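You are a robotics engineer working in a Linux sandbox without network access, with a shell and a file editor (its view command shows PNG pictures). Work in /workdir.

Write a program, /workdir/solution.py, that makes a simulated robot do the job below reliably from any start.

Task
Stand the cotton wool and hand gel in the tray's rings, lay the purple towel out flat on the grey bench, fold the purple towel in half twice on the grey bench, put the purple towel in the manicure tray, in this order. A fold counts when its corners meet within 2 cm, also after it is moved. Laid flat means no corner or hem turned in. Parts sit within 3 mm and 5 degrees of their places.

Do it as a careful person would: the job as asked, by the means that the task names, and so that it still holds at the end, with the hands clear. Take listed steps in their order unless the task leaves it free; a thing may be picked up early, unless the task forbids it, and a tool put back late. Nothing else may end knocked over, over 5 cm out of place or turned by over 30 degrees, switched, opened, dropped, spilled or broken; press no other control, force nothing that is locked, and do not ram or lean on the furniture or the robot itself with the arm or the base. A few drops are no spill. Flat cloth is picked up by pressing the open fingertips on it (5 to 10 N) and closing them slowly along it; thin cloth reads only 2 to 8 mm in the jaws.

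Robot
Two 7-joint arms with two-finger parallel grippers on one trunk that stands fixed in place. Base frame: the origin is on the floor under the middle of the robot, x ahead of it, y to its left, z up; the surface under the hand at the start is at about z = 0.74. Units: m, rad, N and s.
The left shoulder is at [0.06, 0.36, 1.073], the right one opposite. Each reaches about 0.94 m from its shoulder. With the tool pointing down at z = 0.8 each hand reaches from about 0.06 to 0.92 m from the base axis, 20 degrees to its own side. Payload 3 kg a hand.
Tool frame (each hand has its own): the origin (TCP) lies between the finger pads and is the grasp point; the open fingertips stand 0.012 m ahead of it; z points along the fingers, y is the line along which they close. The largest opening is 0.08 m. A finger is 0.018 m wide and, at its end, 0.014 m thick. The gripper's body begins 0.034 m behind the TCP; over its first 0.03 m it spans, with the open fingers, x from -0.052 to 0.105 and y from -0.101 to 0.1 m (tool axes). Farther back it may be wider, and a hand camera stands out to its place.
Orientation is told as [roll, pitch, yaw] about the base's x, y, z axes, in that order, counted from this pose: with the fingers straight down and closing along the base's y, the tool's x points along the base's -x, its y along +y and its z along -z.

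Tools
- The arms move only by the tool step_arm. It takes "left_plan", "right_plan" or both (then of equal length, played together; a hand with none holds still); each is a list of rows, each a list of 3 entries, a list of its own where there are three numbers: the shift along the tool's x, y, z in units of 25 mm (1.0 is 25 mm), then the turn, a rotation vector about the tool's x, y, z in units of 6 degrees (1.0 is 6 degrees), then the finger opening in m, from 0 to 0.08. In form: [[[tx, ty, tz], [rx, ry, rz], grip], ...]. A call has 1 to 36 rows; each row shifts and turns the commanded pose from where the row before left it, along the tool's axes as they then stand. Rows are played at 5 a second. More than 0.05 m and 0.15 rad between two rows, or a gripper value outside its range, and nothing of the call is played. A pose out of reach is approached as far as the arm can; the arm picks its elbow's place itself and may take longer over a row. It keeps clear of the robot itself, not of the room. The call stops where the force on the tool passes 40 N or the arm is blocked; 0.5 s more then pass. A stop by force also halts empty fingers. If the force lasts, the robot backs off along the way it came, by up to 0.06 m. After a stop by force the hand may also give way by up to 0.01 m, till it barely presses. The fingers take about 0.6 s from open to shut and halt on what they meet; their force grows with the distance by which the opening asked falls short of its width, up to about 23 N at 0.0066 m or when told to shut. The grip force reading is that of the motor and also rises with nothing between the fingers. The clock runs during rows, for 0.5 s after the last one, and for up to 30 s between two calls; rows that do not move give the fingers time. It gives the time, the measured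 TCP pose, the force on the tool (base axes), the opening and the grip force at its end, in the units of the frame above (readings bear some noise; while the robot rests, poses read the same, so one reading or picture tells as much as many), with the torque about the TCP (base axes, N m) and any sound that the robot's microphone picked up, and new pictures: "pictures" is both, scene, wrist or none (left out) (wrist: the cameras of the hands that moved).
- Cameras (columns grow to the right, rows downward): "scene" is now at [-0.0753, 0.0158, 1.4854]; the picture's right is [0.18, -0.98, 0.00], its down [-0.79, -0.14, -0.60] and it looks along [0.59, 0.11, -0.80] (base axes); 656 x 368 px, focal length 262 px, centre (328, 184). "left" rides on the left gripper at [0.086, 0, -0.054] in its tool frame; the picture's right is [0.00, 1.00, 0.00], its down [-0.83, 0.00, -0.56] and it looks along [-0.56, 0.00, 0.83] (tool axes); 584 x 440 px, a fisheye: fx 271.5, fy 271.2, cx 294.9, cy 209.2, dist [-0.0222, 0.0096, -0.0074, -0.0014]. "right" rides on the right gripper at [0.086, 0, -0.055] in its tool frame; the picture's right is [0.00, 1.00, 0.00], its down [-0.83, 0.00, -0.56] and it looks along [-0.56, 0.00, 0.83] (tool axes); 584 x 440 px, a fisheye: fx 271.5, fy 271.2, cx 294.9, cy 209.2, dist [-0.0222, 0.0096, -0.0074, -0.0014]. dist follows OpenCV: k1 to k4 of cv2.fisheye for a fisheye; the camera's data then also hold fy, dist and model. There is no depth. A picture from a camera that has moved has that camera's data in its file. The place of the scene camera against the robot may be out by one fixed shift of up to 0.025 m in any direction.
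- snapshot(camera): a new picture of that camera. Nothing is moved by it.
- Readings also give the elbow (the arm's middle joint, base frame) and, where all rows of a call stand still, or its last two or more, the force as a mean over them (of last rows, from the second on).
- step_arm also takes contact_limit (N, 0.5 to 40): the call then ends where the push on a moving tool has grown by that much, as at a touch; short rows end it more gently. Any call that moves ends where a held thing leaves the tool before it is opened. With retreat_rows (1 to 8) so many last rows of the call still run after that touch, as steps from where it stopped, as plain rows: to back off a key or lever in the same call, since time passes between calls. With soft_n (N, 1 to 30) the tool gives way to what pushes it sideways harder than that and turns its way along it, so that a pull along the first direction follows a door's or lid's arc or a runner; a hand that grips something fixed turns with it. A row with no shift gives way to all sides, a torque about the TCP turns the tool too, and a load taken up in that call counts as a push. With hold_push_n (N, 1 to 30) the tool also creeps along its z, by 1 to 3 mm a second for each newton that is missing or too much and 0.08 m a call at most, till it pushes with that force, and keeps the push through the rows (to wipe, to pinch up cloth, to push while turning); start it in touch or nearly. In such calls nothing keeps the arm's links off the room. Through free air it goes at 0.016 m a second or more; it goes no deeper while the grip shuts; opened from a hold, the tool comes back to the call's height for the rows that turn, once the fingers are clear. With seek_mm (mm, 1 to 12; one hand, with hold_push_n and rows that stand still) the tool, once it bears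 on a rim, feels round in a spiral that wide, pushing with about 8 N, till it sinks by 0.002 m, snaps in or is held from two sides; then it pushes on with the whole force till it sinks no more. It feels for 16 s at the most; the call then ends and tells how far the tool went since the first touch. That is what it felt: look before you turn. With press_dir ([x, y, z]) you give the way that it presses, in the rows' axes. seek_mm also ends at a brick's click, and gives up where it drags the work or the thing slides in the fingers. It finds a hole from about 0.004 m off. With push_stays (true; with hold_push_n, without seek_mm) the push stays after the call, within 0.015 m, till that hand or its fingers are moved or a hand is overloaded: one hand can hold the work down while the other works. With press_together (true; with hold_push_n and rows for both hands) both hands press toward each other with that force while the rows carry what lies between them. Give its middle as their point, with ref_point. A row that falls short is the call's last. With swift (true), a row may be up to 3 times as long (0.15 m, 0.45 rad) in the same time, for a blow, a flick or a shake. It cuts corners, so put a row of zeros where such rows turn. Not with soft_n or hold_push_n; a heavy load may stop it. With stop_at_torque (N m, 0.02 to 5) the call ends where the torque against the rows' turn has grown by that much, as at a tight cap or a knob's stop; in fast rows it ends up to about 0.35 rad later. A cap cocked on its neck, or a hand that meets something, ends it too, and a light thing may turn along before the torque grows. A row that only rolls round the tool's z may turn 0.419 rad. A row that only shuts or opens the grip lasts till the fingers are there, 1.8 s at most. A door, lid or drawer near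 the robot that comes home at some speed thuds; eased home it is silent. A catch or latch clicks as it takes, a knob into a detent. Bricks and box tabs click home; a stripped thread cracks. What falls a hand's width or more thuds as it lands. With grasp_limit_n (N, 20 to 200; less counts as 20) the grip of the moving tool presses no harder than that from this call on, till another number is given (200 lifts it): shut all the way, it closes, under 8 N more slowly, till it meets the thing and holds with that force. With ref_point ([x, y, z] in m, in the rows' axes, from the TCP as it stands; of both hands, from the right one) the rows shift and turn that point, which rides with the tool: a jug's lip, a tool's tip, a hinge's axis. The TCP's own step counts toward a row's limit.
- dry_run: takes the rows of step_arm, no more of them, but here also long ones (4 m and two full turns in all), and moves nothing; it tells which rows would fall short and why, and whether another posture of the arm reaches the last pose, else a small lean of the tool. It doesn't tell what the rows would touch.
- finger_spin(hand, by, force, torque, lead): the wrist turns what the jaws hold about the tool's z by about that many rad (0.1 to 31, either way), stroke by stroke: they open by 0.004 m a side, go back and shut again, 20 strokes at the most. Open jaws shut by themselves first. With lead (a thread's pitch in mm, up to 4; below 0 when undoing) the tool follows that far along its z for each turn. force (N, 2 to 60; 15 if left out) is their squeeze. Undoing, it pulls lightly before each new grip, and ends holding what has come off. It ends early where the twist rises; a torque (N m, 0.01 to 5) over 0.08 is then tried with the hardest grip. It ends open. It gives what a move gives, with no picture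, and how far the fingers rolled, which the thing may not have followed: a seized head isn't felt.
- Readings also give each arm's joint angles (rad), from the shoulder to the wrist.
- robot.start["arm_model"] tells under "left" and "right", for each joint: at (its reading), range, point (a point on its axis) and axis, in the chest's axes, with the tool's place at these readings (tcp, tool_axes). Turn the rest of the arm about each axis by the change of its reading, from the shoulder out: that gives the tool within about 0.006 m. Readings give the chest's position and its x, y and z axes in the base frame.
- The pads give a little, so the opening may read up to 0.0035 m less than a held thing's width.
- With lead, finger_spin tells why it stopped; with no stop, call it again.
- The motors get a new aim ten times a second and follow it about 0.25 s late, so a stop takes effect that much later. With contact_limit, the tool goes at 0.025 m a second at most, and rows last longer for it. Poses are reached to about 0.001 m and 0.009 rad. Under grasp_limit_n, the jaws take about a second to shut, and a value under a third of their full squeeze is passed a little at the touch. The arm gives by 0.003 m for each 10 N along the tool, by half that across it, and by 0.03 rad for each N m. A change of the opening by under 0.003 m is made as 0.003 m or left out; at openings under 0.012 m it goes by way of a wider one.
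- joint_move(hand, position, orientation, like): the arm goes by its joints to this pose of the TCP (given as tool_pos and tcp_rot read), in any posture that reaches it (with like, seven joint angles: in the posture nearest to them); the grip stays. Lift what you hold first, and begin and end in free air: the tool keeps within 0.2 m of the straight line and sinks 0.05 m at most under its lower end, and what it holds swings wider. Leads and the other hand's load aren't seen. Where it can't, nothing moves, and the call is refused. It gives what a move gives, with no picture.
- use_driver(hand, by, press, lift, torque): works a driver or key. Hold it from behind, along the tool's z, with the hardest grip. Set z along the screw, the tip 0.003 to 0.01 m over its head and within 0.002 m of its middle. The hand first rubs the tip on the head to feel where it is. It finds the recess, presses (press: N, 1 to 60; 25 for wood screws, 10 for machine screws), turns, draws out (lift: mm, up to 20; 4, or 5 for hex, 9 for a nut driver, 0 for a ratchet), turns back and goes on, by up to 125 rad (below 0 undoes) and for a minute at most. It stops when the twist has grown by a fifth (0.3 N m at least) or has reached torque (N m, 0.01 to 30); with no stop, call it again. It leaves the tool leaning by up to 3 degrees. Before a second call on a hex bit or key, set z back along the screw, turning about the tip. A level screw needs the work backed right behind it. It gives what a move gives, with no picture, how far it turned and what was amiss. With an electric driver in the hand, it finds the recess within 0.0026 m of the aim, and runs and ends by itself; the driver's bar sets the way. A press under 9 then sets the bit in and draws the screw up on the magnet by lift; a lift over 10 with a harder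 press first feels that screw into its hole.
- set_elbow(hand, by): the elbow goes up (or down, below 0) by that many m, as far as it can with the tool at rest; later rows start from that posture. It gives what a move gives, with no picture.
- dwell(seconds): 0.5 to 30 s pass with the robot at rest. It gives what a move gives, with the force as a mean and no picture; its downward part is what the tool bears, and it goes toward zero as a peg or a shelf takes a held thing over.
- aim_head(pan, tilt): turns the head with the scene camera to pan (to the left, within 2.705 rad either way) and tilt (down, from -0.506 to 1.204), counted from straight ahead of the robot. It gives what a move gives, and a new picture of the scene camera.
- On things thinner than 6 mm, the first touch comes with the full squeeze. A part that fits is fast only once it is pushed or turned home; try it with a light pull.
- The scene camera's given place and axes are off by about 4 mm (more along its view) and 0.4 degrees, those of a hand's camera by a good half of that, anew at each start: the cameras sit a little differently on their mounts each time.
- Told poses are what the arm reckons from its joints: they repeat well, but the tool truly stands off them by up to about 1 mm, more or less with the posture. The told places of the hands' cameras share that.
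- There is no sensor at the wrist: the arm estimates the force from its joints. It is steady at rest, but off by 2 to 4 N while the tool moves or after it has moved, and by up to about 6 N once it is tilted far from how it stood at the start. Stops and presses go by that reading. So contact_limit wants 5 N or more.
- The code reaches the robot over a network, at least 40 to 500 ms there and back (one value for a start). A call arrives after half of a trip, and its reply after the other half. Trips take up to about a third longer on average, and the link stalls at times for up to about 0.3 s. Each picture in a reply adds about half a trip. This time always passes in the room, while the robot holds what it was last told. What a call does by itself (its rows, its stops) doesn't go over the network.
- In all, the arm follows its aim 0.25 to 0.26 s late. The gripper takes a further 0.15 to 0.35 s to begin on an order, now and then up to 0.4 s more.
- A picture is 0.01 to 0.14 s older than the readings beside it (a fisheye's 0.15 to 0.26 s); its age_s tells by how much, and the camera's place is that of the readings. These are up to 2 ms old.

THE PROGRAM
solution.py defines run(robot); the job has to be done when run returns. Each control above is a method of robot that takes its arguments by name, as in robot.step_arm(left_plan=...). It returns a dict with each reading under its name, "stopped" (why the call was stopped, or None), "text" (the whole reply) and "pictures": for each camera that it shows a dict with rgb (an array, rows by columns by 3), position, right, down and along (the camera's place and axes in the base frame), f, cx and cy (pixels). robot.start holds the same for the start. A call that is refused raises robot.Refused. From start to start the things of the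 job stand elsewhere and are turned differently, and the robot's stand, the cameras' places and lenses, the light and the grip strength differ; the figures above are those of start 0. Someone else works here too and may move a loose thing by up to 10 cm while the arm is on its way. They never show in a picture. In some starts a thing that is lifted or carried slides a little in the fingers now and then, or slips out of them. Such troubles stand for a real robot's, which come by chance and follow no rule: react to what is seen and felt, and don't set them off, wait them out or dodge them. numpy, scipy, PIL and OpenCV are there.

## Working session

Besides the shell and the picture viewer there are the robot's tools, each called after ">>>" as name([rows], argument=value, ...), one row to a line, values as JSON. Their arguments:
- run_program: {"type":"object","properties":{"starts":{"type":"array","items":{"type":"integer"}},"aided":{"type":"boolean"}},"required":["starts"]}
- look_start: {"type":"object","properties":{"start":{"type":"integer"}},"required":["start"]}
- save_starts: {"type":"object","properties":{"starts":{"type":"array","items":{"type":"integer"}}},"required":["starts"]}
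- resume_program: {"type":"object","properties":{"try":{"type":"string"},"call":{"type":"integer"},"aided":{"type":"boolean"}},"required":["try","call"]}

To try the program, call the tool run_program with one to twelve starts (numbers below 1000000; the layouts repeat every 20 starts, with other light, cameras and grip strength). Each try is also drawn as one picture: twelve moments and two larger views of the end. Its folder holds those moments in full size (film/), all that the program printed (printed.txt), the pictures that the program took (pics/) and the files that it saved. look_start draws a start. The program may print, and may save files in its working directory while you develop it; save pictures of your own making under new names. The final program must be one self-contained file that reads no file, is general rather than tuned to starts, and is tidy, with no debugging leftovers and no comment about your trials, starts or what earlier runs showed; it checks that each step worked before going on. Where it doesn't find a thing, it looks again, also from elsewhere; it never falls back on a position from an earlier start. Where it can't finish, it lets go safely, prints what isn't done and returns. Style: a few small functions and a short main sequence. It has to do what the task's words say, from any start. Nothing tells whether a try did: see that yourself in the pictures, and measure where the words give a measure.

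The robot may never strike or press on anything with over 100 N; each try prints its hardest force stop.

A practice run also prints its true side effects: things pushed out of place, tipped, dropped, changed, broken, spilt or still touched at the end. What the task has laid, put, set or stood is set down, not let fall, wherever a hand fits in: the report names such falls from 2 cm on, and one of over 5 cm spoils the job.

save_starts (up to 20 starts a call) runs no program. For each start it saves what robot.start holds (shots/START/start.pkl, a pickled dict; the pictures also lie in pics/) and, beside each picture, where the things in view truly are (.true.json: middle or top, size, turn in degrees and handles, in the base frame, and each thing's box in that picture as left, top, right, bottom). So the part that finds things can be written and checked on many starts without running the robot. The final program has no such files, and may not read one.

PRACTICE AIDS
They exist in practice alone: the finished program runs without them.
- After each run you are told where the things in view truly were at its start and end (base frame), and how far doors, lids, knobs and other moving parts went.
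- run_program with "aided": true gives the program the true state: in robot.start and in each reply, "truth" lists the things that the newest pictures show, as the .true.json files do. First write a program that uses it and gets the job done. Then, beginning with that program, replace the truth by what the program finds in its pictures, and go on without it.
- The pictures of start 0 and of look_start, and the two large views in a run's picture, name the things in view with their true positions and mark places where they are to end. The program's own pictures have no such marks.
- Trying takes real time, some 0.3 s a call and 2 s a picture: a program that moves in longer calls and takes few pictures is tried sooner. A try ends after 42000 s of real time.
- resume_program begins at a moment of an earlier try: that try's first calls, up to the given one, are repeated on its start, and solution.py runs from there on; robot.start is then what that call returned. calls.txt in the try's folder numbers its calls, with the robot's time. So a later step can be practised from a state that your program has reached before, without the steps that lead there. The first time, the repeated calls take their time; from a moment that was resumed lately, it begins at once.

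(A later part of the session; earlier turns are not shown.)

```bash
cd /workdir; cat > dev/lib0.py <<'EOF'
import numpy as np, cv2, pickle, time
from scipy.spatial.transform import Rotation as Rot

HANDS = ("left", "right")
DOWN = np.diag([-1.0, 1.0, -1.0])
BENCH = 0.74

def axes(yaw=0.0, pitch=0.0, roll=0.0):
    return Rot.from_euler("xyz", [roll, pitch, yaw]).as_matrix() @ DOWN

class Arms:
    def __init__(self, robot):
        self.robot = robot
        self.now = robot.start
        self.grip = {h: (0.0 if self.now[h+"_grip_force"]>3 else round(self.now[h + "_opening"],3)) for h in HANDS}
        self.log = []
    def pos(self, h): return np.array(self.now[h + "_tool_pos"])
    def rot(self, h):
        r, p, y = self.now[h + "_tcp_rot"]
        return axes(y, p, r)
    def rows(self, h, poses):
        p, R = self.pos(h), self.rot(h)
        out = []
        for q, S, g in poses:
            out.append([(R.T @ (q - p) / 0.025).tolist(), (Rot.from_matrix(R.T @ S).as_rotvec() / np.radians(6)).tolist(), float(g)])
            p, R = q, S
        return out
    def play(self, paths, **kw):
        n = len(next(iter(paths.values())))
        for i in range(0, n, 36):
            plans = {h + "_plan": self.rows(h, paths[h][i:i + 36]) for h in paths}
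            k = dict(kw)
            if i + 36 < n: k.pop("pictures", None)
            self.now = self.robot.step_arm(**plans, **k)
            for h in paths: self.grip[h] = paths[h][min(i + 36, n) - 1][2]
            if self.now["stopped"]:
                print("STOPPED", self.now["stopped"]); break
        return self.now
    def go(self, step=0.04, turn=0.14, hold=0, **kw):
        """left=[(p,R,g),...] waypoints"""
        ways = {h: kw.pop(h) for h in HANDS if h in kw}
        ways = {h: (w if isinstance(w, list) else [w]) for h, w in ways.items()}
        cur = {h: (self.pos(h), self.rot(h), self.grip[h]) for h in ways}
        paths = {h: [] for h in ways}
        for k in range(len(next(iter(ways.values())))):
            tgt = {}
            n = 1
            for h in ways:
                w = list(ways[h][k]) + [None] * 3
                p, R, g = cur[h]
                q = p if w[0] is None else np.array(w[0], float)
                S = R if w[1] is None else w[1]
                f = g if w[2] is None else w[2]
                tgt[h] = (q, S, f)
                n = max(n, int(np.ceil(np.linalg.norm(q - p) / step)), int(np.ceil(Rot.from_matrix(R.T @ S).magnitude() / turn)))
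            for h in ways:
                p, R, g = cur[h]; q, S, f = tgt[h]
                v = Rot.from_matrix(R.T @ S).as_rotvec()
                for i in range(1, n + 1):
                    paths[h].append((p + (q - p) * i / n, R @ Rot.from_rotvec(v * i / n).as_matrix(), f))
                cur[h] = tgt[h]
        for h in ways: paths[h] += [paths[h][-1]] * hold
        return self.play(paths, **kw)
    def show(self, tag=""):
        n = self.now
        print(tag, "t=%.1f" % n["t"], *["%s p%s r%s F%s o%.4f g%.1f" % (h[0], n[h+"_tool_pos"], n[h+"_tcp_rot"], n[h+"_wrist_force"], n[h+"_opening"], n[h+"_grip_force"]) for h in HANDS], n["stopped"], sep=" | ")

def truth(r, name, key=None):
    for t in r["truth"]:
        if t["name"] == name and (key is None or key in t): return t
EOF
cat > dev/e1.py <<'EOF'
def run(robot):
    A = Arms(robot)
    print(robot.start.keys())
    tw = truth(robot.start, "purple towel"); tr = truth(robot.start, "manicure tray", "centre")
    jar = truth(robot.start, "cotton wool jar")
    c = np.array(tw["centre"]); t = np.array(tr["centre"])
    r = A.go(left=([t[0]+0.0, t[1]+0.02, 0.97], axes(0, 0.35)), right=([c[0]+0.0, c[1]-0.03, 0.95], axes(0, 0.35)), hold=2, pictures="both"); A.show()
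    print(r["text"]); print(r["truth"])
    r = A.go(left=([0.5, 0.45, 0.92], axes(0, 0.3)), right=([c[0]+0.0, c[1]-0.03, 0.86], axes(0, 0.3)), hold=2, pictures="wrist"); A.show()
    r = A.go(left=([0.42, 0.26, 0.84], axes(0, 0.3)), hold=2, pictures="wrist"); A.show()
    k = np.array(tw["own_corners"][3])
    r = A.go(right=([k[0], k[1], 0.82], axes(0, 0.0)), hold=2, pictures="wrist"); A.show()
    r = robot.snapshot(camera="right"); print(r.keys(), r["text"])
EOF
cat dev/lib0.py dev/e1.py > solution.py
```

```text
(no output)
```

>>> run_program(starts=[0], aided=true)

```text
start 0: the program ran to its end; ended at 10 s after 5 calls; force stops 0; side effects: none; picture: runs/002_start0/film.png
truly, at the start (base frame, m): manicure tray middle [0.489, 0.246, 0.75], turned -5.0 degrees; cotton wool jar middle [0.528, 0.494, 0.774], turned -118.0 degrees; hand gel bottle middle [0.43, 0.487, 0.784], turned -101.0 degrees; purple towel middle [0.497, -0.038, 0.761], its own corners [[0.565, -0.018, 0.743], [0.523, 0.059, 0.743], [0.428, 0.068, 0.744], [0.375, -0.159, 0.754]], 31% lying open; grey bench top [0.647, -0.31, 0.74], turned 90.0 degrees; manicure tray top [0.532, 0.242, 0.744], turned 175.0 degrees; green lacquer bottle middle [0.676, -0.39, 0.774], turned -90.0 degrees; yellow powder jar middle [0.611, -0.39, 0.761], turned -90.0 degrees; red lacquer bottle middle [0.741, -0.39, 0.774], turned -90.0 degrees; black powder jar middle [0.546, -0.39, 0.761], turned -90.0 degrees
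truly, at the end (base frame, m): manicure tray middle [0.489, 0.246, 0.75], turned -5.0 degrees; cotton wool jar middle [0.528, 0.494, 0.774], turned -118.0 degrees; hand gel bottle middle [0.43, 0.487, 0.784], turned -101.0 degrees; purple towel middle [0.497, -0.038, 0.761], its own corners [[0.565, -0.018, 0.743], [0.523, 0.059, 0.743], [0.428, 0.068, 0.744], [0.375, -0.159, 0.754]], 31% lying open; grey bench top [0.647, -0.31, 0.74], turned 90.0 degrees; manicure tray top [0.532, 0.242, 0.744], turned 175.0 degrees; black powder jar middle [0.546, -0.39, 0.761], turned -90.0 degrees; purple powder jar middle [0.546, -0.455, 0.761], turned -90.0 degrees; beige powder jar middle [0.611, -0.455, 0.761], turned -90.0 degrees; red lacquer bottle middle [0.741, -0.39, 0.774], turned -90.0 degrees
0.0], [0.0, 1.0, 0.0], [0.0, 0.0, 1.0]]
head pan, tilt: [0.176, 0.923]
[{'name': 'manicure tray', 'centre': [0.489, 0.246, 0.75], 'size': [0.29, 0.33, 0.02], 'yaw': -5.0, 'tilt': 0, 'foot_top_z': [0.74, 0.76]}, {'name': 'cotton wool jar', 'centre': [0.528, 0.494, 0.774], 'size': [0.052, 0.052, 0.068], 'yaw': -118.0, 'tilt': 0, 'foot_top_z': [0.74, 0.808]}, {'name': 'hand gel bottle', 'centre': [0.43, 0.487, 0.784], 'size': [0.034, 0.034, 0.088], 'yaw': -101.0, 'tilt': 0, 'foot_top_z': [0.74, 0.828]}, {'name': 'purple towel', 'centre': [0.497, -0.038, 0.761], 'corners': [[0.383, -0.006, 0.747], [0.375, -0.159, 0.754], [0.604, -0.081, 0.75], [0.522, 0.079, 0.764]], 'top_z': 0.802, 'own_corners': [[0.565, -0.018, 0.743], [0.523, 0.059, 0.743], [0.428, 0.068, 0.744], [0.375, -0.159, 0.754]], 'lies_open': 0.31}, {'name': 'grey bench', 'top': [0.647, -0.31, 0.74], 'size': [2.06, 0.782], 'yaw': 90.0}, {'name': 'manicure tray', 'top': [0.532, 0.242, 0.744], 'size': [0.192, 0.32], 'yaw':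 175.0}, {'name': 'black powder jar', 'centre': [0.546, -0.39, 0.761], 'size': [0.03, 0.03, 0.042], 'yaw': -90.0, 'tilt': 0, 'foot_top_z': [0.74, 0.782]}, {'name': 'yellow powder jar', 'centre': [0.611, -0.39, 0.761], 'size': [0.03, 0.03, 0.042], 'yaw': -90.0, 'tilt': 0, 'foot_top_z': [0.74, 0.782]}, {'name': 'green lacquer bottle', 'centre': [0.676, -0.39, 0.774], 'size': [0.03, 0.03, 0.068], 'yaw': -90.0, 'tilt': 0, 'foot_top_z': [0.74, 0.808]}, {'name': 'purple powder jar', 'centre': [0.546, -0.455, 0.761], 'size': [0.03, 0.03, 0.042], 'yaw': -90.0, 'tilt': 0, 'foot_top_z': [0.74, 0.782]}, {'name': 'red lacquer bottle', 'centre': [0.741, -0.39, 0.774], 'size': [0.03, 0.03, 0.068], 'yaw': -90.0, 'tilt': 0, 'foot_top_z': [0.74, 0.808]}, {'name': 'beige powder jar', 'centre': [0.611, -0.455, 0.761], 'size': [0.03, 0.03, 0.042], 'yaw': -90.0, 'tilt': 0, 'foot_top_z': [0.74, 0.782]}]
 | t=4.7 | l p[0.5004, 0.4505, 0.9204] r[-0.001, 0.299, 0.0] F[-0.8, -0.5, -1.0] o0.0799 g0.0 | r p[0.4974, -0.0675, 0.8599] r[0.0, 0.307, 0.005] F[-0.1, 3.0, 0.1] o0.0799 g0.0 | None
 | t=7.4 | l p[0.4193, 0.2602, 0.8396] r[0.002, 0.299, 0.0] F[-0.2, 0.9, -0.2] o0.0799 g0.1 | r p[0.4974, -0.0677, 0.86] r[0.002, 0.307, 0.005] F[-1.0, 2.8, 0.3] o0.0799 g0.1 | None
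 | t=9.5 | l p[0.4193, 0.2602, 0.8397] r[0.002, 0.301, 0.0] F[0.2, 0.7, -0.3] o0.0799 g0.0 | r p[0.374, -0.159, 0.8196] r[0.002, -0.006, 0.0] F[1.2, 1.8, 0.0] o0.0799 g0.0 | None
dict_keys(['stopped', 'text', 'taken', 'truth', 'pictures']) taken
```

```bash
cd /workdir; ls -R runs/002_start0 | head -60; cat runs/002_start0/calls.txt; head -c 1500 runs/002_start0/printed.txt
```

```text
runs/002_start0:
calls.txt
film
film.png
pics
printed.txt
solution.py

runs/002_start0/film:
00_0s.png
01_0s.png
02_2s.png
03_2s.png
04_2s.png
05_2s.png
06_7s.png
07_7s.png
08_7s.png
09_7s.png
10_10s.png
11_10s.png

runs/002_start0/pics:
000_left.json
000_left.png
000_right.json
000_right.png
000_scene.json
000_scene.png
001_left.json
001_left.png
001_right.json
001_right.png
001_scene.json
001_scene.png
002_left.json
002_left.png
002_right.json
002_right.png
003_left.json
003_left.png
005_right.json
005_right.png
006_right.json
006_right.png
1 2.1 s step_arm
2 4.7 s step_arm
3 7.4 s step_arm
4 9.5 s step_arm
5 10.0 s snapshot
dict_keys(['stopped', 'text', 't', 'left_tool_pos', 'left_tcp_rot', 'left_wrist_force', 'left_wrist_torque', 'left_opening', 'left_grip_force', 'left_joint angles', 'left_elbow', 'right_tool_pos', 'right_tcp_rot', 'right_wrist_force', 'right_wrist_torque', 'right_opening', 'right_grip_force', 'right_joint angles', 'right_elbow', 'chest position', 'chest axes', 'head pan, tilt', 'truth', 'pictures', 'arm_model'])
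 | t=2.1 | l p[0.4888, 0.2661, 0.9697] r[-0.002, 0.349, 0.0] F[-0.2, 1.2, 1.3] o0.0799 g0.1 | r p[0.4964, -0.0687, 0.9503] r[0.0, 0.347, -0.004] F[-0.8, 2.1, 0.1] o0.0799 g0.1 | None
t: 2.1
left_tool_pos: [0.4888, 0.2661, 0.9697]
left_tcp_rot: [-0.002, 0.349, 0.0]
left_wrist_force: [-0.2, 1.2, 1.3]
left_mean force: [0.1, 0.9, 1.0]
left_wrist_torque: [-0.11, -0.09, -0.03]
left_opening: 0.0799
left_grip_force: 0.1
left_joint angles: [0.066, 0.005, 0.124, 2.295, 0.07, 1.183, 0.152]
left_elbow: [0.1429, 0.3438, 1.3891]
right_tool_pos: [0.4964, -0.0687, 0.9503]
right_tcp_rot: [0.0, 0.347, -0.004]
right_wrist_force: [-0.8, 2.1, 0.1]
right_mean force: [-1.02, 2.26, -0.42]
right_wrist_torque: [-0.37, -0.14, -0.01]
right_opening: 0.0799
right_grip_force: 0.1
right_joint angles: [0.365, 0.246, 0.176, 2.04, 0.147, 1.162, 0.466]
right_elbow: [0.2, -0.2908, 1.36]
left joints allow a turn about the tool's z of: [3.665, -1.92]
right joints allow a turn about the tool's z of: [1.571, -4.189]
chest position: [-0.0001, -0.0, 1.073]
chest axes: [[1.0, 0.0, 0.0], [0.0, 1.0, 0.0], [0.0, 0
```

```bash
cd /workdir; cat > dev/mont.py <<'EOF'
import sys, cv2, numpy as np, os
# usage: mont.py out cols scale files...
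out, cols, scale = sys.argv[1], int(sys.argv[2]), float(sys.argv[3])
ims=[]
for f in sys.argv[4:]:
    im=cv2.imread(f)
    im=cv2.resize(im,None,fx=scale,fy=scale,interpolation=cv2.INTER_AREA if scale<1 else cv2.INTER_CUBIC)
    cv2.putText(im,os.path.basename(f)[:-4],(3,14),0,0.45,(0,255,255),1)
    ims.append(im)
H=max(i.shape[0] for i in ims); W=max(i.shape[1] for i in ims)
ims=[cv2.copyMakeBorder(i,0,H-i.shape[0],0,W-i.shape[1],0) for i in ims]
while len(ims)%cols: ims.append(np.zeros_like(ims[0]))
cv2.imwrite(out,np.vstack([np.hstack(ims[i:i+cols]) for i in range(0,len(ims),cols)]))
EOF
P=runs/002_start0/pics; python3 dev/mont.py dev/v.png 2 1 $P/001_left.png $P/001_right.png $P/002_left.png $P/002_right.png $P/003_left.png $P/005_right.png
```

```text
(no output)
```

View /workdir/dev/v.png

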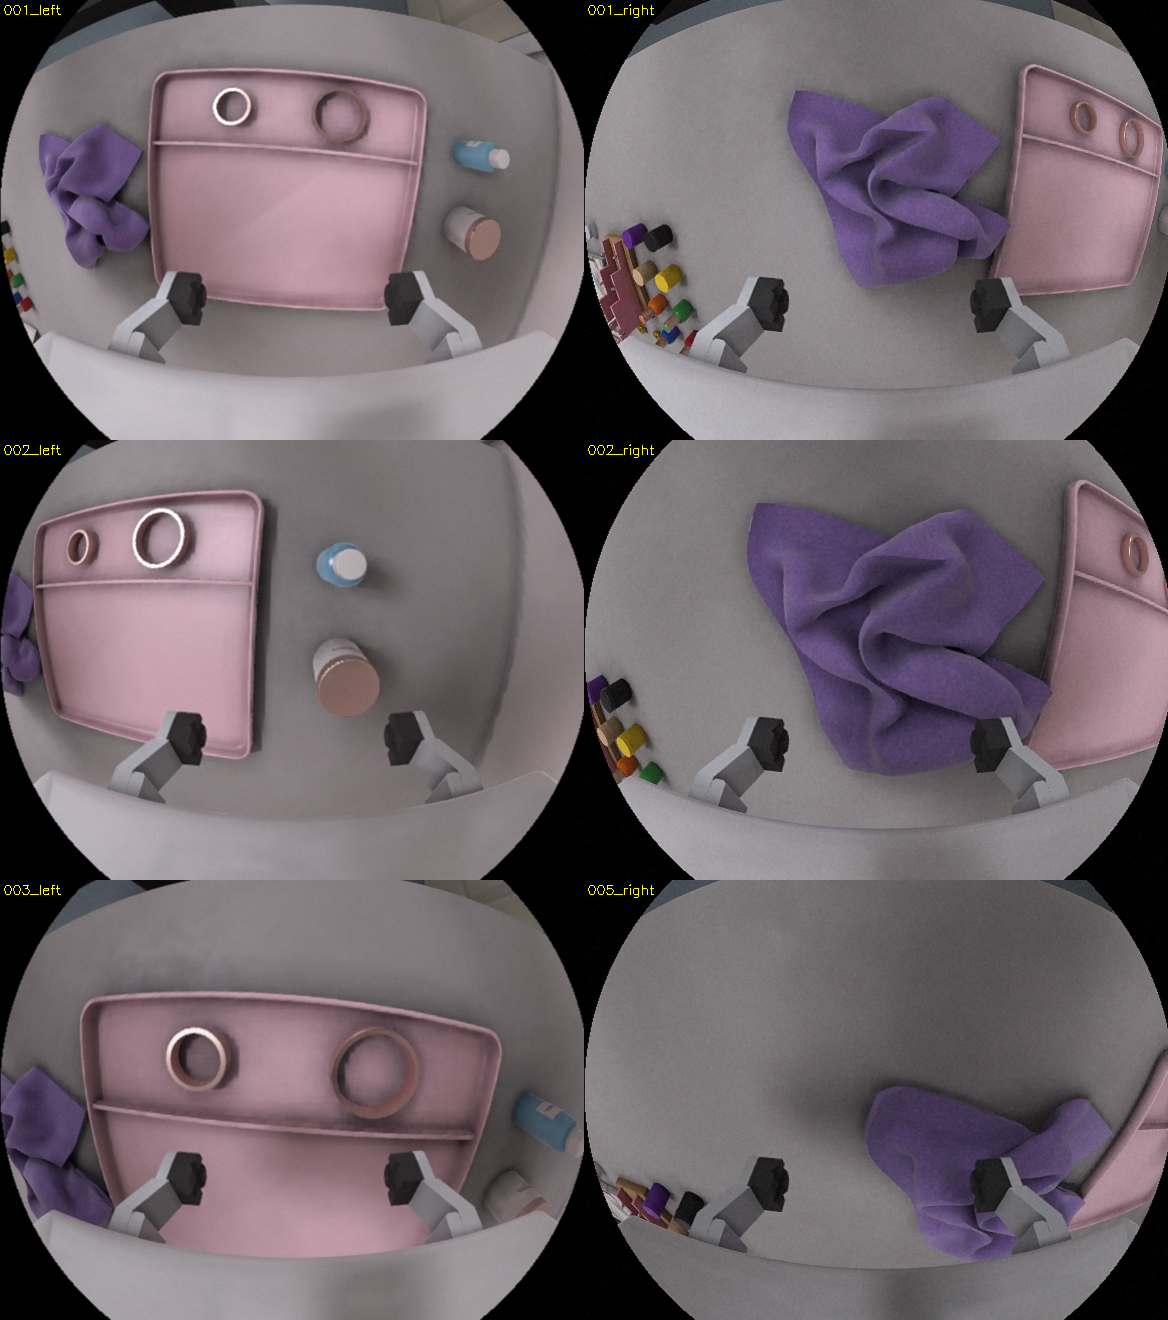

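```bash
cd /workdir; cat >> dev/lib0.py <<'EOF'

def tw(A, tag=""):
    t = truth(A.now, "purple towel")
    if t: print(tag, "own", t["own_corners"], "open", t["lies_open"], "top", t["top_z"])
    else: print(tag, "towel not seen")
    return t

def pinch(A, grasps, push=7, n=8, z0=0.012, pics=None):
    """grasps: hand -> (xy, R, opening)"""
    A.go(**{h: [([p[0], p[1], BENCH + 0.06], R, w), ([p[0], p[1], BENCH + 0.012 + z0], R, w)] for h, (p, R, w) in grasps.items()}, step=0.03)
    A.show("above")
    paths = {h: [(A.pos(h), A.rot(h), w)] * 6 + [(A.pos(h), A.rot(h), w * (1 - i / n)) for i in range(1, n + 1)] + [(A.pos(h), A.rot(h), 0)] * 2 for h, (p, R, w) in grasps.items()}
    A.play(paths, hold_push_n=push, **({"pictures": pics} if pics else {}))
    A.show("pinched")
EOF
cat > dev/e2.py <<'EOF'
def run(robot):
    A = Arms(robot)
    t = tw(A)
    k = np.array(t["own_corners"])
    # touch heights at different openings
    for w in (0.08, 0.04, 0.0):
        A.go(right=([0.7, -0.15, 0.77], axes(0), w), hold=2)
        A.go(right=([0.7, -0.15, 0.74], axes(0), w), step=0.002, contact_limit=5); A.show("touch %.2f" % w)
        print(A.now["text"][-300:])
    A.go(right=([0.7, -0.15, 0.85], axes(0), 0.04))
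    p = k[3][:2] + np.array([0.018, 0.018])
    A.go(right=([p[0], p[1], 0.85], axes(np.radians(45)), 0.04))
    pinch(A, {"right": (p, axes(np.radians(45)), 0.04)}, pics="wrist")
    print(A.now["text"][-300:])
    tw(A)
    A.go(right=([p[0], p[1], 0.80], None), step=0.015, pictures="wrist"); A.show(); tw(A)
    A.go(right=[([0.48, -0.1, 1.0], None), ([0.48, -0.1, 1.2], None)], step=0.03, hold=4, pictures="both"); A.show(); tw(A)
    A.go(left=([0.45, 0.25, 1.02], axes(np.radians(-90), -0.9)), hold=2, pictures="wrist"); A.show(); tw(A)
EOF
cat dev/lib0.py dev/e2.py > solution.py
```

```text
(no output)
```

>>> run_program(starts=[1], aided=true)

```text
start 1: the program ran to its end; ended at 34 s after 13 calls; force stops 0; side effects: mt towel is still touched; picture: runs/003_start1/film.png
truly, at the start (base frame, m): manicure tray middle [0.558, 0.272, 0.75], turned -90.0 degrees; cotton wool jar middle [0.533, 0.51, 0.774], turned -100.0 degrees; hand gel bottle middle [0.43, 0.478, 0.784], turned -105.0 degrees; purple towel middle [0.51, -0.133, 0.76], its own corners [[0.564, -0.098, 0.743], [0.498, -0.03, 0.743], [0.402, -0.053, 0.745], [0.455, -0.313, 0.753]], 35% lying open; grey bench top [0.647, -0.31, 0.74], turned 90.0 degrees; manicure tray top [0.559, 0.228, 0.744], turned 90.0 degrees; yellow powder jar middle [0.611, -0.39, 0.761], turned -90.0 degrees; green lacquer bottle middle [0.676, -0.39, 0.774], turned -90.0 degrees; black powder jar middle [0.546, -0.39, 0.761], turned -90.0 degrees; red lacquer bottle middle [0.741, -0.39, 0.774], turned -90.0 degrees; beige powder jar middle [0.611, -0.455, 0.761], turned -90.0 degrees; orange lacquer bottle middle [0.676, -0.455, 0.774], turned -90.0 degrees; purple powder jar middle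 [0.546, -0.455, 0.761], turned -90.0 degrees; blue lacquer bottle middle [0.741, -0.455, 0.774], turned -90.0 degrees; stepped side middle [0.639, -0.519, 0.801], turned -90.0 degrees; slotted block middle [0.639, -0.545, 0.748], turned -90.0 degrees
truly, at the end (base frame, m): manicure tray middle [0.558, 0.272, 0.75], turned -90.0 degrees; cotton wool jar middle [0.533, 0.51, 0.774], turned -100.0 degrees; hand gel bottle middle [0.43, 0.478, 0.784], turned -105.0 degrees; purple towel middle [0.495, -0.082, 0.957], its own corners [[0.58, -0.048, 0.832], [0.433, -0.119, 0.743], [0.449, -0.113, 0.928], [0.464, -0.118, 1.204]], 11% lying open; grey bench top [0.647, -0.31, 0.74], turned 90.0 degrees; manicure tray top [0.559, 0.228, 0.744], turned 90.0 degrees
): the force on the tool changed by as much as was asked; the commanded pose now lies on the row's line, as far along as the tool got
touch 0.00 | t=13.8 | l p[0.4873, 0.2467, 0.9949] r[0.0, 0.0, 0.0] F[0.3, 0.8, -0.1] o0.0799 g0.0 | r p[0.7003, -0.1499, 0.7519] r[0.0, 0.0, -0.002] F[-0.4, -0.9, 2.3] o0.0000 g27.0 | stopped in row 12 (right hand): the force on the tool changed by as much as was asked; the commanded pose now lies on the row's line, as far along as the tool got
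538]
chest position: [0.0, 0.0002, 1.0731]
chest axes: [[1.0, 0.0, 0.0], [0.0, 1.0, 0.0], [0.0, 0.0, 1.0]]
head pan, tilt: [0.204, 0.888]
stopped in row 12 (right hand): the force on the tool changed by as much as was asked; the commanded pose now lies on the row's line, as far along as the tool got
above | t=19.1 | l p[0.4872, 0.2467, 0.9949] r[0.0, 0.0, 0.0] F[-0.1, -0.2, -1.3] o0.0799 g0.0 | r p[0.4732, -0.2948, 0.7636] r[0.003, 0.004, 0.782] F[0.7, 0.1, 1.8] o0.0400 g0.1 | None
pinched | t=24.3 | l p[0.4872, 0.2467, 0.9949] r[0.0, 0.0, 0.002] F[0.4, -0.3, -1.2] o0.0799 g0.0 | r p[0.4735, -0.2954, 0.7557] r[-0.005, 0.003, 0.784] F[1.6, 0.1, 6.0] o0.0027 g35.0 | None
0.04, 0.4, 0.068, 2.608, -0.236, 0.138, -0.447]
right_elbow: [0.2581, -0.3461, 1.332]
right joints allow a turn about the tool's z of: [3.491, -3.84]
chest position: [-0.0001, 0.0002, 1.0731]
chest axes: [[1.0, 0.0, 0.0001], [0.0, 1.0, -0.0001], [-0.0001, 0.0001, 1.0]]
head pan, tilt: [0.204, 0.888]
 own [[0.564, -0.098, 0.743], [0.498, -0.03, 0.743], [0.38, -0.079, 0.745], [0.459, -0.312, 0.759]] open 0.35 top 0.802
 | t=25.6 | l p[0.4875, 0.2466, 0.9948] r[0.0, 0.0, 0.0] F[0.6, -0.7, -1.2] o0.0799 g0.0 | r p[0.4724, -0.2949, 0.7979] r[-0.005, 0.005, 0.782] F[0.5, -0.1, 0.6] o0.0027 g34.9 | None
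 own [[0.564, -0.098, 0.743], [0.498, -0.03, 0.743], [0.381, -0.077, 0.745], [0.456, -0.312, 0.802]] open 0.36 top 0.802
 | t=30.5 | l p[0.4873, 0.2467, 0.9949] r[0.0, 0.0, 0.0] F[1.0, -0.2, -1.2] o0.0799 g0.0 | r p[0.4802, -0.1006, 1.2002] r[-0.006, 0.005, 0.784] F[-0.1, 1.1, 0.7] o0.0027 g35.0 | None
 own [[0.578, -0.097, 0.831], [0.434, -0.074, 0.743], [0.438, -0.096, 0.929], [0.464, -0.118, 1.204]] open 0.12 top 1.204
 | t=34.3 | l p[0.4497, 0.2501, 1.0204] r[0.003, -0.901, -1.574] F[0.3, -0.5, 0.7] o0.0799 g0.0 | r p[0.4803, -0.1006, 1.2002] r[-0.007, 0.005, 0.782] F[-0.6, 1.2, 0.6] o0.0027 g35.0 | None
 own [[0.58, -0.049, 0.831], [0.433, -0.119, 0.743], [0.449, -0.113, 0.927], [0.464, -0.118, 1.204]] open 0.12 top 1.204
```

```bash
cd /workdir; R=$(ls -d runs/* | tail -1); cat $R/printed.txt; ls $R/pics/*.png
```

```text
 own [[0.564, -0.098, 0.743], [0.498, -0.03, 0.743], [0.402, -0.053, 0.745], [0.455, -0.313, 0.753]] open 0.35 top 0.802
STOPPED stopped in row 12 (right hand): the force on the tool changed by as much as was asked; the commanded pose now lies on the row's line, as far along as the tool got
touch 0.08 | t=5.5 | l p[0.4873, 0.2467, 0.9949] r[0.0, 0.0, 0.0] F[0.5, 0.1, 0.0] o0.0799 g0.1 | r p[0.6996, -0.1497, 0.7519] r[0.0, 0.0, -0.002] F[-0.7, 0.5, 0.2] o0.0799 g0.0 | stopped in row 12 (right hand): the force on the tool changed by as much as was asked; the commanded pose now lies on the row's line, as far along as the tool got
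538]
chest position: [0.0, 0.0002, 1.0731]
chest axes: [[1.0, 0.0, 0.0], [0.0, 1.0, 0.0], [0.0, 0.0, 1.0]]
head pan, tilt: [0.204, 0.888]
stopped in row 12 (right hand): the force on the tool changed by as much as was asked; the commanded pose now lies on the row's line, as far along as the tool got
STOPPED stopped in row 11 (right hand): the force on the tool changed by as much as was asked; the commanded pose now lies on the row's line, as far along as the tool got
touch 0.04 | t=9.6 | l p[0.4873, 0.2467, 0.9949] r[0.0, 0.0, 0.0] F[0.4, 0.7, 0.3] o0.0799 g0.1 | r p[0.6998, -0.1502, 0.7519] r[0.0, 0.0, -0.002] F[0.1, 0.4, 2.3] o0.0400 g0.0 | stopped in row 11 (right hand): the force on the tool changed by as much as was asked; the commanded pose now lies on the row's line, as far along as the tool got
538]
chest position: [0.0, 0.0002, 1.0731]
chest axes: [[1.0, 0.0, 0.0], [0.0, 1.0, 0.0], [0.0, 0.0, 1.0]]
head pan, tilt: [0.204, 0.888]
stopped in row 11 (right hand): the force on the tool changed by as much as was asked; the commanded pose now lies on the row's line, as far along as the tool got
STOPPED stopped in row 12 (right hand): the force on the tool changed by as much as was asked; the commanded pose now lies on the row's line, as far along as the tool got
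touch 0.00 | t=13.8 | l p[0.4873, 0.2467, 0.9949] r[0.0, 0.0, 0.0] F[0.3, 0.8, -0.1] o0.0799 g0.0 | r p[0.7003, -0.1499, 0.7519] r[0.0, 0.0, -0.002] F[-0.4, -0.9, 2.3] o0.0000 g27.0 | stopped in row 12 (right hand): the force on the tool changed by as much as was asked; the commanded pose now lies on the row's line, as far along as the tool got
538]
chest position: [0.0, 0.0002, 1.0731]
chest axes: [[1.0, 0.0, 0.0], [0.0, 1.0, 0.0], [0.0, 0.0, 1.0]]
head pan, tilt: [0.204, 0.888]
stopped in row 12 (right hand): the force on the tool changed by as much as was asked; the commanded pose now lies on the row's line, as far along as the tool got
above | t=19.1 | l p[0.4872, 0.2467, 0.9949] r[0.0, 0.0, 0.0] F[-0.1, -0.2, -1.3] o0.0799 g0.0 | r p[0.4732, -0.2948, 0.7636] r[0.003, 0.004, 0.782] F[0.7, 0.1, 1.8] o0.0400 g0.1 | None
pinched | t=24.3 | l p[0.4872, 0.2467, 0.9949] r[0.0, 0.0, 0.002] F[0.4, -0.3, -1.2] o0.0799 g0.0 | r p[0.4735, -0.2954, 0.7557] r[-0.005, 0.003, 0.784] F[1.6, 0.1, 6.0] o0.0027 g35.0 | None
0.04, 0.4, 0.068, 2.608, -0.236, 0.138, -0.447]
right_elbow: [0.2581, -0.3461, 1.332]
right joints allow a turn about the tool's z of: [3.491, -3.84]
chest position: [-0.0001, 0.0002, 1.0731]
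chest axes: [[1.0, 0.0, 0.0001], [0.0, 1.0, -0.0001], [-0.0001, 0.0001, 1.0]]
head pan, tilt: [0.204, 0.888]
 own [[0.564, -0.098, 0.743], [0.498, -0.03, 0.743], [0.38, -0.079, 0.745], [0.459, -0.312, 0.759]] open 0.35 top 0.802
 | t=25.6 | l p[0.4875, 0.2466, 0.9948] r[0.0, 0.0, 0.0] F[0.6, -0.7, -1.2] o0.0799 g0.0 | r p[0.4724, -0.2949, 0.7979] r[-0.005, 0.005, 0.782] F[0.5, -0.1, 0.6] o0.0027 g34.9 | None
 own [[0.564, -0.098, 0.743], [0.498, -0.03, 0.743], [0.381, -0.077, 0.745], [0.456, -0.312, 0.802]] open 0.36 top 0.802
 | t=30.5 | l p[0.4873, 0.2467, 0.9949] r[0.0, 0.0, 0.0] F[1.0, -0.2, -1.2] o0.0799 g0.0 | r p[0.4802, -0.1006, 1.2002] r[-0.006, 0.005, 0.784] F[-0.1, 1.1, 0.7] o0.0027 g35.0 | None
 own [[0.578, -0.097, 0.831], [0.434, -0.074, 0.743], [0.438, -0.096, 0.929], [0.464, -0.118, 1.204]] open 0.12 top 1.204
 | t=34.3 | l p[0.4497, 0.2501, 1.0204] r[0.003, -0.901, -1.574] F[0.3, -0.5, 0.7] o0.0799 g0.0 | r p[0.4803, -0.1006, 1.2002] r[-0.007, 0.005, 0.782] F[-0.6, 1.2, 0.6] o0.0027 g35.0 | None
 own [[0.58, -0.049, 0.831], [0.433, -0.119, 0.743], [0.449, -0.113, 0.927], [0.464, -0.118, 1.204]] open 0.12 top 1.204
runs/003_start1/pics/000_left.png
runs/003_start1/pics/000_right.png
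runs/003_start1/pics/000_scene.png
runs/003_start1/pics/013_right.png
runs/003_start1/pics/015_right.png
runs/003_start1/pics/016_right.png
runs/003_start1/pics/016_scene.png
runs/003_start1/pics/017_left.png
```

```bash
cd /workdir; P=runs/003_start1/pics; python3 dev/mont.py dev/v.png 2 1 $P/013_right.png $P/015_right.png $P/016_scene.png $P/017_left.png runs/003_start1/film/11*.png; ls -l --time-style=full-iso $P/*.png | awk '{print $7,$9}'; python3 -c "
import cv2,glob;print(cv2.imread(glob.glob('runs/003_start1/film/11*')[0]).shape)"
```

```text
00:00:00.000000000 runs/003_start1/pics/000_left.png
00:00:00.000000000 runs/003_start1/pics/000_right.png
00:00:00.000000000 runs/003_start1/pics/000_scene.png
00:00:00.000000000 runs/003_start1/pics/013_right.png
00:00:00.000000000 runs/003_start1/pics/015_right.png
00:00:00.000000000 runs/003_start1/pics/016_right.png
00:00:00.000000000 runs/003_start1/pics/016_scene.png
00:00:00.000000000 runs/003_start1/pics/017_left.png
(400, 640, 3)
```

View /workdir/dev/v.png

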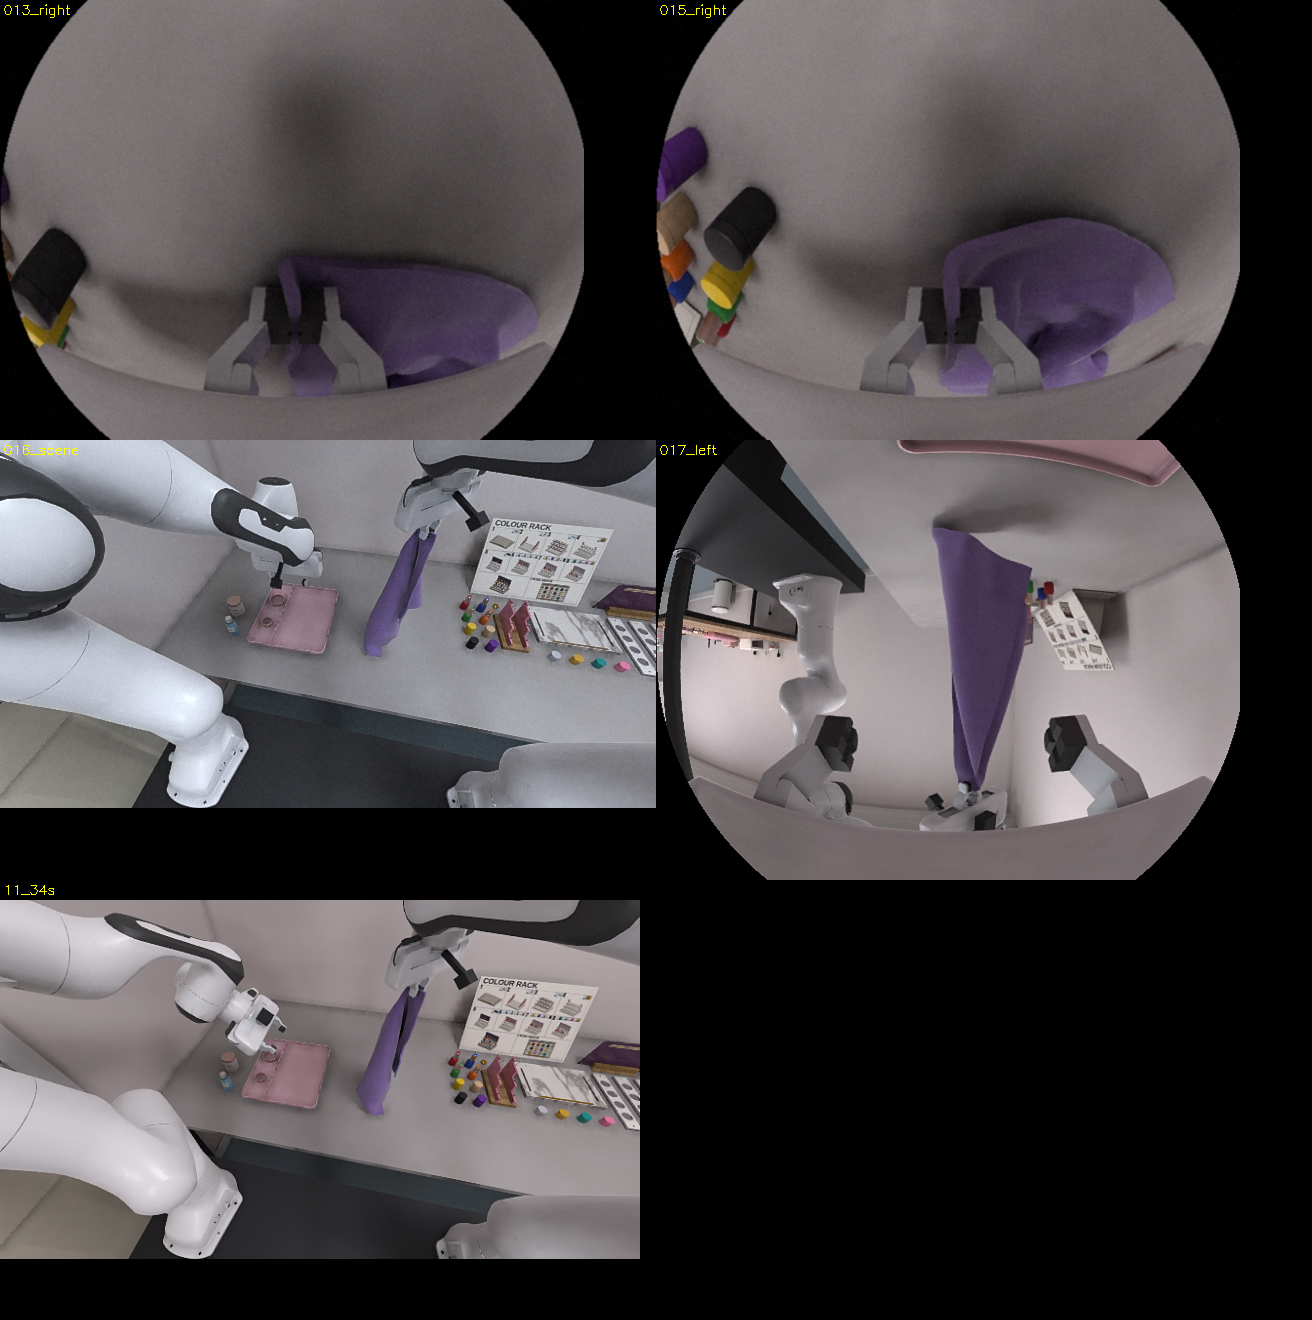

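```bash
cd /workdir
cat > dev/e3.py <<'EOF'
def over(p, dist, yaw=0.0, pitch=0.0):
    R = axes(yaw, pitch)
    return (np.array([p[0], p[1], p[2] + dist]) - R @ np.array([0.086, 0, -0.054]), R)

def run(robot):
    A = Arms(robot)
    D = [dict(robot.start)]
    t0 = time.time()
    tw_ = truth(robot.start, "purple towel"); tr = truth(robot.start, "manicure tray", "centre")
    jar = np.array(truth(robot.start, "cotton wool jar")["centre"]); gel = np.array(truth(robot.start, "hand gel bottle")["centre"])
    c = np.array(tw_["centre"]); t = np.array(tr["centre"]); a = np.radians(tr["yaw"])
    ring = t - 0.098 * np.array([np.cos(a), np.sin(a), 0])
    D.append(A.go(left=over([t[0], t[1] + 0.08, 0.74], 0.36, 0, 0.4), right=over([c[0]-0.03, c[1] - 0.04, 0.74], 0.28, 0, 0.4), step=0.048, hold=1, pictures="wrist"))
    D.append(A.go(left=over(ring, 0.19, 0, 0.3), step=0.048, hold=1, pictures="wrist"))
    D.append(A.go(left=over((jar + gel) / 2, 0.22, 0, 0.3), step=0.048, hold=1, pictures="wrist"))
    pickle.dump(D, open("data.pkl", "wb"))
    print("wall", time.time() - t0)
EOF
cat dev/lib0.py dev/e3.py > solution.py
```

```text
(no output)
```

>>> run_program(starts=[22,23,25,26], aided=true)

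```text
start 22: the program ran to its end; ended at 5 s after 3 calls; force stops 0; side effects: none; picture: runs/004_start22/film.png
truly, at the start (base frame, m): manicure tray middle [0.559, 0.149, 0.75], turned -6.0 degrees; cotton wool jar middle [0.524, 0.377, 0.774], turned -89.0 degrees; hand gel bottle middle [0.403, 0.398, 0.784], turned -96.0 degrees; purple towel middle [0.475, -0.217, 0.762], its own corners [[0.537, -0.193, 0.743], [0.488, -0.112, 0.743], [0.378, -0.127, 0.752], [0.401, -0.388, 0.753]], 33% lying open; grey bench top [0.647, -0.41, 0.74], turned 90.0 degrees; manicure tray top [0.602, 0.144, 0.744], turned 174.0 degrees; black powder jar middle [0.546, -0.49, 0.761], turned -90.0 degrees; yellow powder jar middle [0.611, -0.49, 0.761], turned -90.0 degrees
truly, at the end (base frame, m): manicure tray middle [0.559, 0.149, 0.75], turned -6.0 degrees; cotton wool jar middle [0.524, 0.377, 0.774], turned -89.0 degrees; hand gel bottle middle [0.403, 0.398, 0.784], turned -96.0 degrees; purple towel middle [0.475, -0.217, 0.762], its own corners [[0.537, -0.193, 0.743], [0.488, -0.112, 0.743], [0.378, -0.127, 0.752], [0.401, -0.388, 0.753]], 33% lying open; grey bench top [0.647, -0.41, 0.74], turned 90.0 degrees; manicure tray top [0.602, 0.144, 0.744], turned 174.0 degrees; black powder jar middle [0.546, -0.49, 0.761], turned -90.0 degrees; yellow powder jar middle [0.611, -0.49, 0.761], turned -90.0 degrees; green lacquer bottle middle [0.676, -0.49, 0.774], turned -90.0 degrees; purple powder jar middle [0.546, -0.555, 0.761], turned -90.0 degrees; beige powder jar middle [0.611, -0.555, 0.761], turned -90.0 degrees; red lacquer bottle middle [0.741, -0.49, 0.774], turned -90.0 degrees; orange lacquer bottle middle [0.676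, -0.555, 0.774], turned -90.0 degrees; blue lacquer bottle middle [0.741, -0.555, 0.774], turned -90.0 degrees; stepped side middle [0.639, -0.619, 0.801], turned -90.0 degrees
wall 17.48288655281067

start 23: the program ran to its end; ended at 6 s after 3 calls; force stops 0; side effects: none; picture: runs/004_start23/film.png
truly, at the start (base frame, m): manicure tray middle [0.504, 0.308, 0.75], turned -96.0 degrees; cotton wool jar middle [0.5, 0.557, 0.774], turned -74.0 degrees; hand gel bottle middle [0.411, 0.505, 0.784], turned -104.0 degrees; purple towel middle [0.499, -0.025, 0.761], its own corners [[0.56, 0.004, 0.743], [0.517, 0.081, 0.743], [0.413, 0.075, 0.745], [0.415, -0.188, 0.753]], 33% lying open; grey bench top [0.647, -0.26, 0.74], turned 90.0 degrees; manicure tray top [0.5, 0.265, 0.744], turned 84.0 degrees; black powder jar middle [0.546, -0.34, 0.761], turned -90.0 degrees; yellow powder jar middle [0.611, -0.34, 0.761], turned -90.0 degrees; green lacquer bottle middle [0.676, -0.34, 0.774], turned -90.0 degrees; red lacquer bottle middle [0.741, -0.34, 0.774], turned -90.0 degrees; purple powder jar middle [0.546, -0.405, 0.761], turned -90.0 degrees; beige powder jar middle [0.611, -0.405, 0.761], turned -90.0 degrees; orange lacquer bottle middle [0.676, -0.405, 0.774], turned -90.0 degrees; blue lacquer bottle middle [0.741, -0.405, 0.774], turned -90.0 degrees; stepped side middle [0.639, -0.469, 0.801], turned -90.0 degrees
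truly, at the end (base frame, m): manicure tray middle [0.504, 0.308, 0.75], turned -96.0 degrees; cotton wool jar middle [0.5, 0.557, 0.774], turned -74.0 degrees; hand gel bottle middle [0.411, 0.505, 0.784], turned -104.0 degrees; purple towel middle [0.499, -0.025, 0.761], its own corners [[0.56, 0.004, 0.743], [0.517, 0.081, 0.743], [0.413, 0.075, 0.745], [0.415, -0.188, 0.753]], 33% lying open; grey bench top [0.647, -0.26, 0.74], turned 90.0 degrees; manicure tray top [0.5, 0.265, 0.744], turned 84.0 degrees; black powder jar middle [0.546, -0.34, 0.761], turned -90.0 degrees; yellow powder jar middle [0.611, -0.34, 0.761], turned -90.0 degrees; green lacquer bottle middle [0.676, -0.34, 0.774], turned -90.0 degrees; purple powder jar middle [0.546, -0.405, 0.761], turned -90.0 degrees; red lacquer bottle middle [0.741, -0.34, 0.774], turned -90.0 degrees; beige powder jar middle [0.611, -0.405, 0.761], turned -90.0 degrees; orange lacquer bottle middle [0.676, -0.405, 0.774], turned -90.0 degrees; blue lacquer bottle middle [0.741, -0.405, 0.774], turned -90.0 degrees
wall 15.579864501953125

start 25: the program ran to its end; ended at 6 s after 3 calls; force stops 0; side effects: none; picture: runs/004_start25/film.png
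truly, at the start (base frame, m): manicure tray middle [0.454, 0.253, 0.75], turned -174.0 degrees; cotton wool jar middle [0.509, 0.51, 0.774], turned -90.0 degrees; hand gel bottle middle [0.419, 0.483, 0.784], turned -100.0 degrees; purple towel middle [0.456, -0.128, 0.76], its own corners [[0.514, -0.091, 0.743], [0.459, -0.02, 0.743], [0.356, -0.043, 0.744], [0.396, -0.303, 0.752]], 34% lying open; grey bench top [0.647, -0.31, 0.74], turned 90.0 degrees; manicure tray top [0.41, 0.248, 0.744], turned 6.0 degrees; black powder jar middle [0.546, -0.39, 0.761], turned -90.0 degrees; yellow powder jar middle [0.611, -0.39, 0.761], turned -90.0 degrees; green lacquer bottle middle [0.676, -0.39, 0.774], turned -90.0 degrees; purple powder jar middle [0.546, -0.455, 0.761], turned -90.0 degrees; beige powder jar middle [0.611, -0.455, 0.761], turned -90.0 degrees; red lacquer bottle middle [0.741, -0.39, 0.774], turned -90.0 degrees; orange lacquer bottle middle [0.676, -0.455, 0.774], turned -90.0 degrees
truly, at the end (base frame, m): manicure tray middle [0.454, 0.253, 0.75], turned -174.0 degrees; cotton wool jar middle [0.509, 0.51, 0.774], turned -90.0 degrees; hand gel bottle middle [0.419, 0.483, 0.784], turned -100.0 degrees; purple towel middle [0.456, -0.128, 0.76], its own corners [[0.514, -0.091, 0.743], [0.459, -0.02, 0.743], [0.356, -0.043, 0.744], [0.396, -0.303, 0.752]], 34% lying open; grey bench top [0.647, -0.31, 0.74], turned 90.0 degrees; manicure tray top [0.41, 0.248, 0.744], turned 6.0 degrees; black powder jar middle [0.546, -0.39, 0.761], turned -90.0 degrees; yellow powder jar middle [0.611, -0.39, 0.761], turned -90.0 degrees; green lacquer bottle middle [0.676, -0.39, 0.774], turned -90.0 degrees; purple powder jar middle [0.546, -0.455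, 0.761], turned -90.0 degrees; beige powder jar middle [0.611, -0.455, 0.761], turned -90.0 degrees; red lacquer bottle middle [0.741, -0.39, 0.774], turned -90.0 degrees; orange lacquer bottle middle [0.676, -0.455, 0.774], turned -90.0 degrees; stepped side middle [0.639, -0.519, 0.801], turned -90.0 degrees; blue lacquer bottle middle [0.741, -0.455, 0.774], turned -90.0 degrees; slotted block middle [0.639, -0.545, 0.748], turned -90.0 degrees
wall 16.006069660186768

start 26: the program ran to its end; ended at 5 s after 3 calls; force stops 0; side effects: none; picture: runs/004_start26/film.png
truly, at the start (base frame, m): manicure tray middle [0.557, 0.162, 0.75], turned -89.0 degrees; cotton wool jar middle [0.534, 0.401, 0.774], turned -88.0 degrees; hand gel bottle middle [0.409, 0.373, 0.784], turned -86.0 degrees; purple towel middle [0.527, -0.268, 0.761], its own corners [[0.584, -0.23, 0.743], [0.516, -0.168, 0.743], [0.412, -0.191, 0.761], [0.474, -0.444, 0.753]], 33% lying open; grey bench top [0.647, -0.41, 0.74], turned 90.0 degrees; manicure tray top [0.557, 0.119, 0.744], turned 91.0 degrees; black powder jar middle [0.546, -0.49, 0.761], turned -90.0 degrees; yellow powder jar middle [0.611, -0.49, 0.761], turned -90.0 degrees; green lacquer bottle middle [0.676, -0.49, 0.774], turned -90.0 degrees; purple powder jar middle [0.546, -0.555, 0.761], turned -90.0 degrees; beige powder jar middle [0.611, -0.555, 0.761], turned -90.0 degrees; red lacquer bottle middle [0.741, -0.49, 0.774], turned -90.0 degrees; orange lacquer bottle middle [0.676, -0.555, 0.774], turned -90.0 degrees; blue lacquer bottle middle [0.741, -0.555, 0.774], turned -90.0 degrees; stepped side middle [0.639, -0.619, 0.801], turned -90.0 degrees; slotted block middle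 [0.639, -0.645, 0.748], turned -90.0 degrees
truly, at the end (base frame, m): manicure tray middle [0.557, 0.162, 0.75], turned -89.0 degrees; cotton wool jar middle [0.534, 0.401, 0.774], turned -88.0 degrees; hand gel bottle middle [0.409, 0.373, 0.784], turned -86.0 degrees; purple towel middle [0.527, -0.268, 0.761], its own corners [[0.584, -0.23, 0.743], [0.516, -0.168, 0.743], [0.412, -0.191, 0.761], [0.474, -0.444, 0.753]], 33% lying open; grey bench top [0.647, -0.41, 0.74], turned 90.0 degrees; manicure tray top [0.557, 0.119, 0.744], turned 91.0 degrees; black powder jar middle [0.546, -0.49, 0.761], turned -90.0 degrees; yellow powder jar middle [0.611, -0.49, 0.761], turned -90.0 degrees; green lacquer bottle middle [0.676, -0.49, 0.774], turned -90.0 degrees; purple powder jar middle [0.546, -0.555, 0.761], turned -90.0 degrees; beige powder jar middle [0.611, -0.555, 0.761], turned -90.0 degrees; red lacquer bottle middle [0.741, -0.49, 0.774], turned -90.0 degrees; orange lacquer bottle middle [0.676, -0.555, 0.774], turned -90.0 degrees; blue lacquer bottle middle [0.741, -0.555, 0.774], turned -90.0 degrees; stepped side middle [0.639, -0.619, 0.801], turned -90.0 degrees; slotted block middle [0.639, -0.645, 0.748], turned -90.0 degrees
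wall 17.037956714630127
```

```bash
cd /workdir; ls runs/*/ | head -70 | tr '\n' ' '; cat runs/*start2?/printed.txt
```

```text
runs/002_start0/: calls.txt film film.png pics printed.txt solution.py  runs/003_start1/: calls.txt film film.png pics printed.txt solution.py  runs/004_start22/: calls.txt data.pkl film film.png pics printed.txt solution.py  runs/004_start23/: calls.txt data.pkl film film.png pics printed.txt solution.py  runs/004_start25/: calls.txt data.pkl film film.png pics printed.txt solution.py  runs/004_start26/: calls.txt data.pkl film film.png pics printed.txt solution.py wall 17.48288655281067
wall 15.579864501953125
wall 16.006069660186768
wall 17.037956714630127
```

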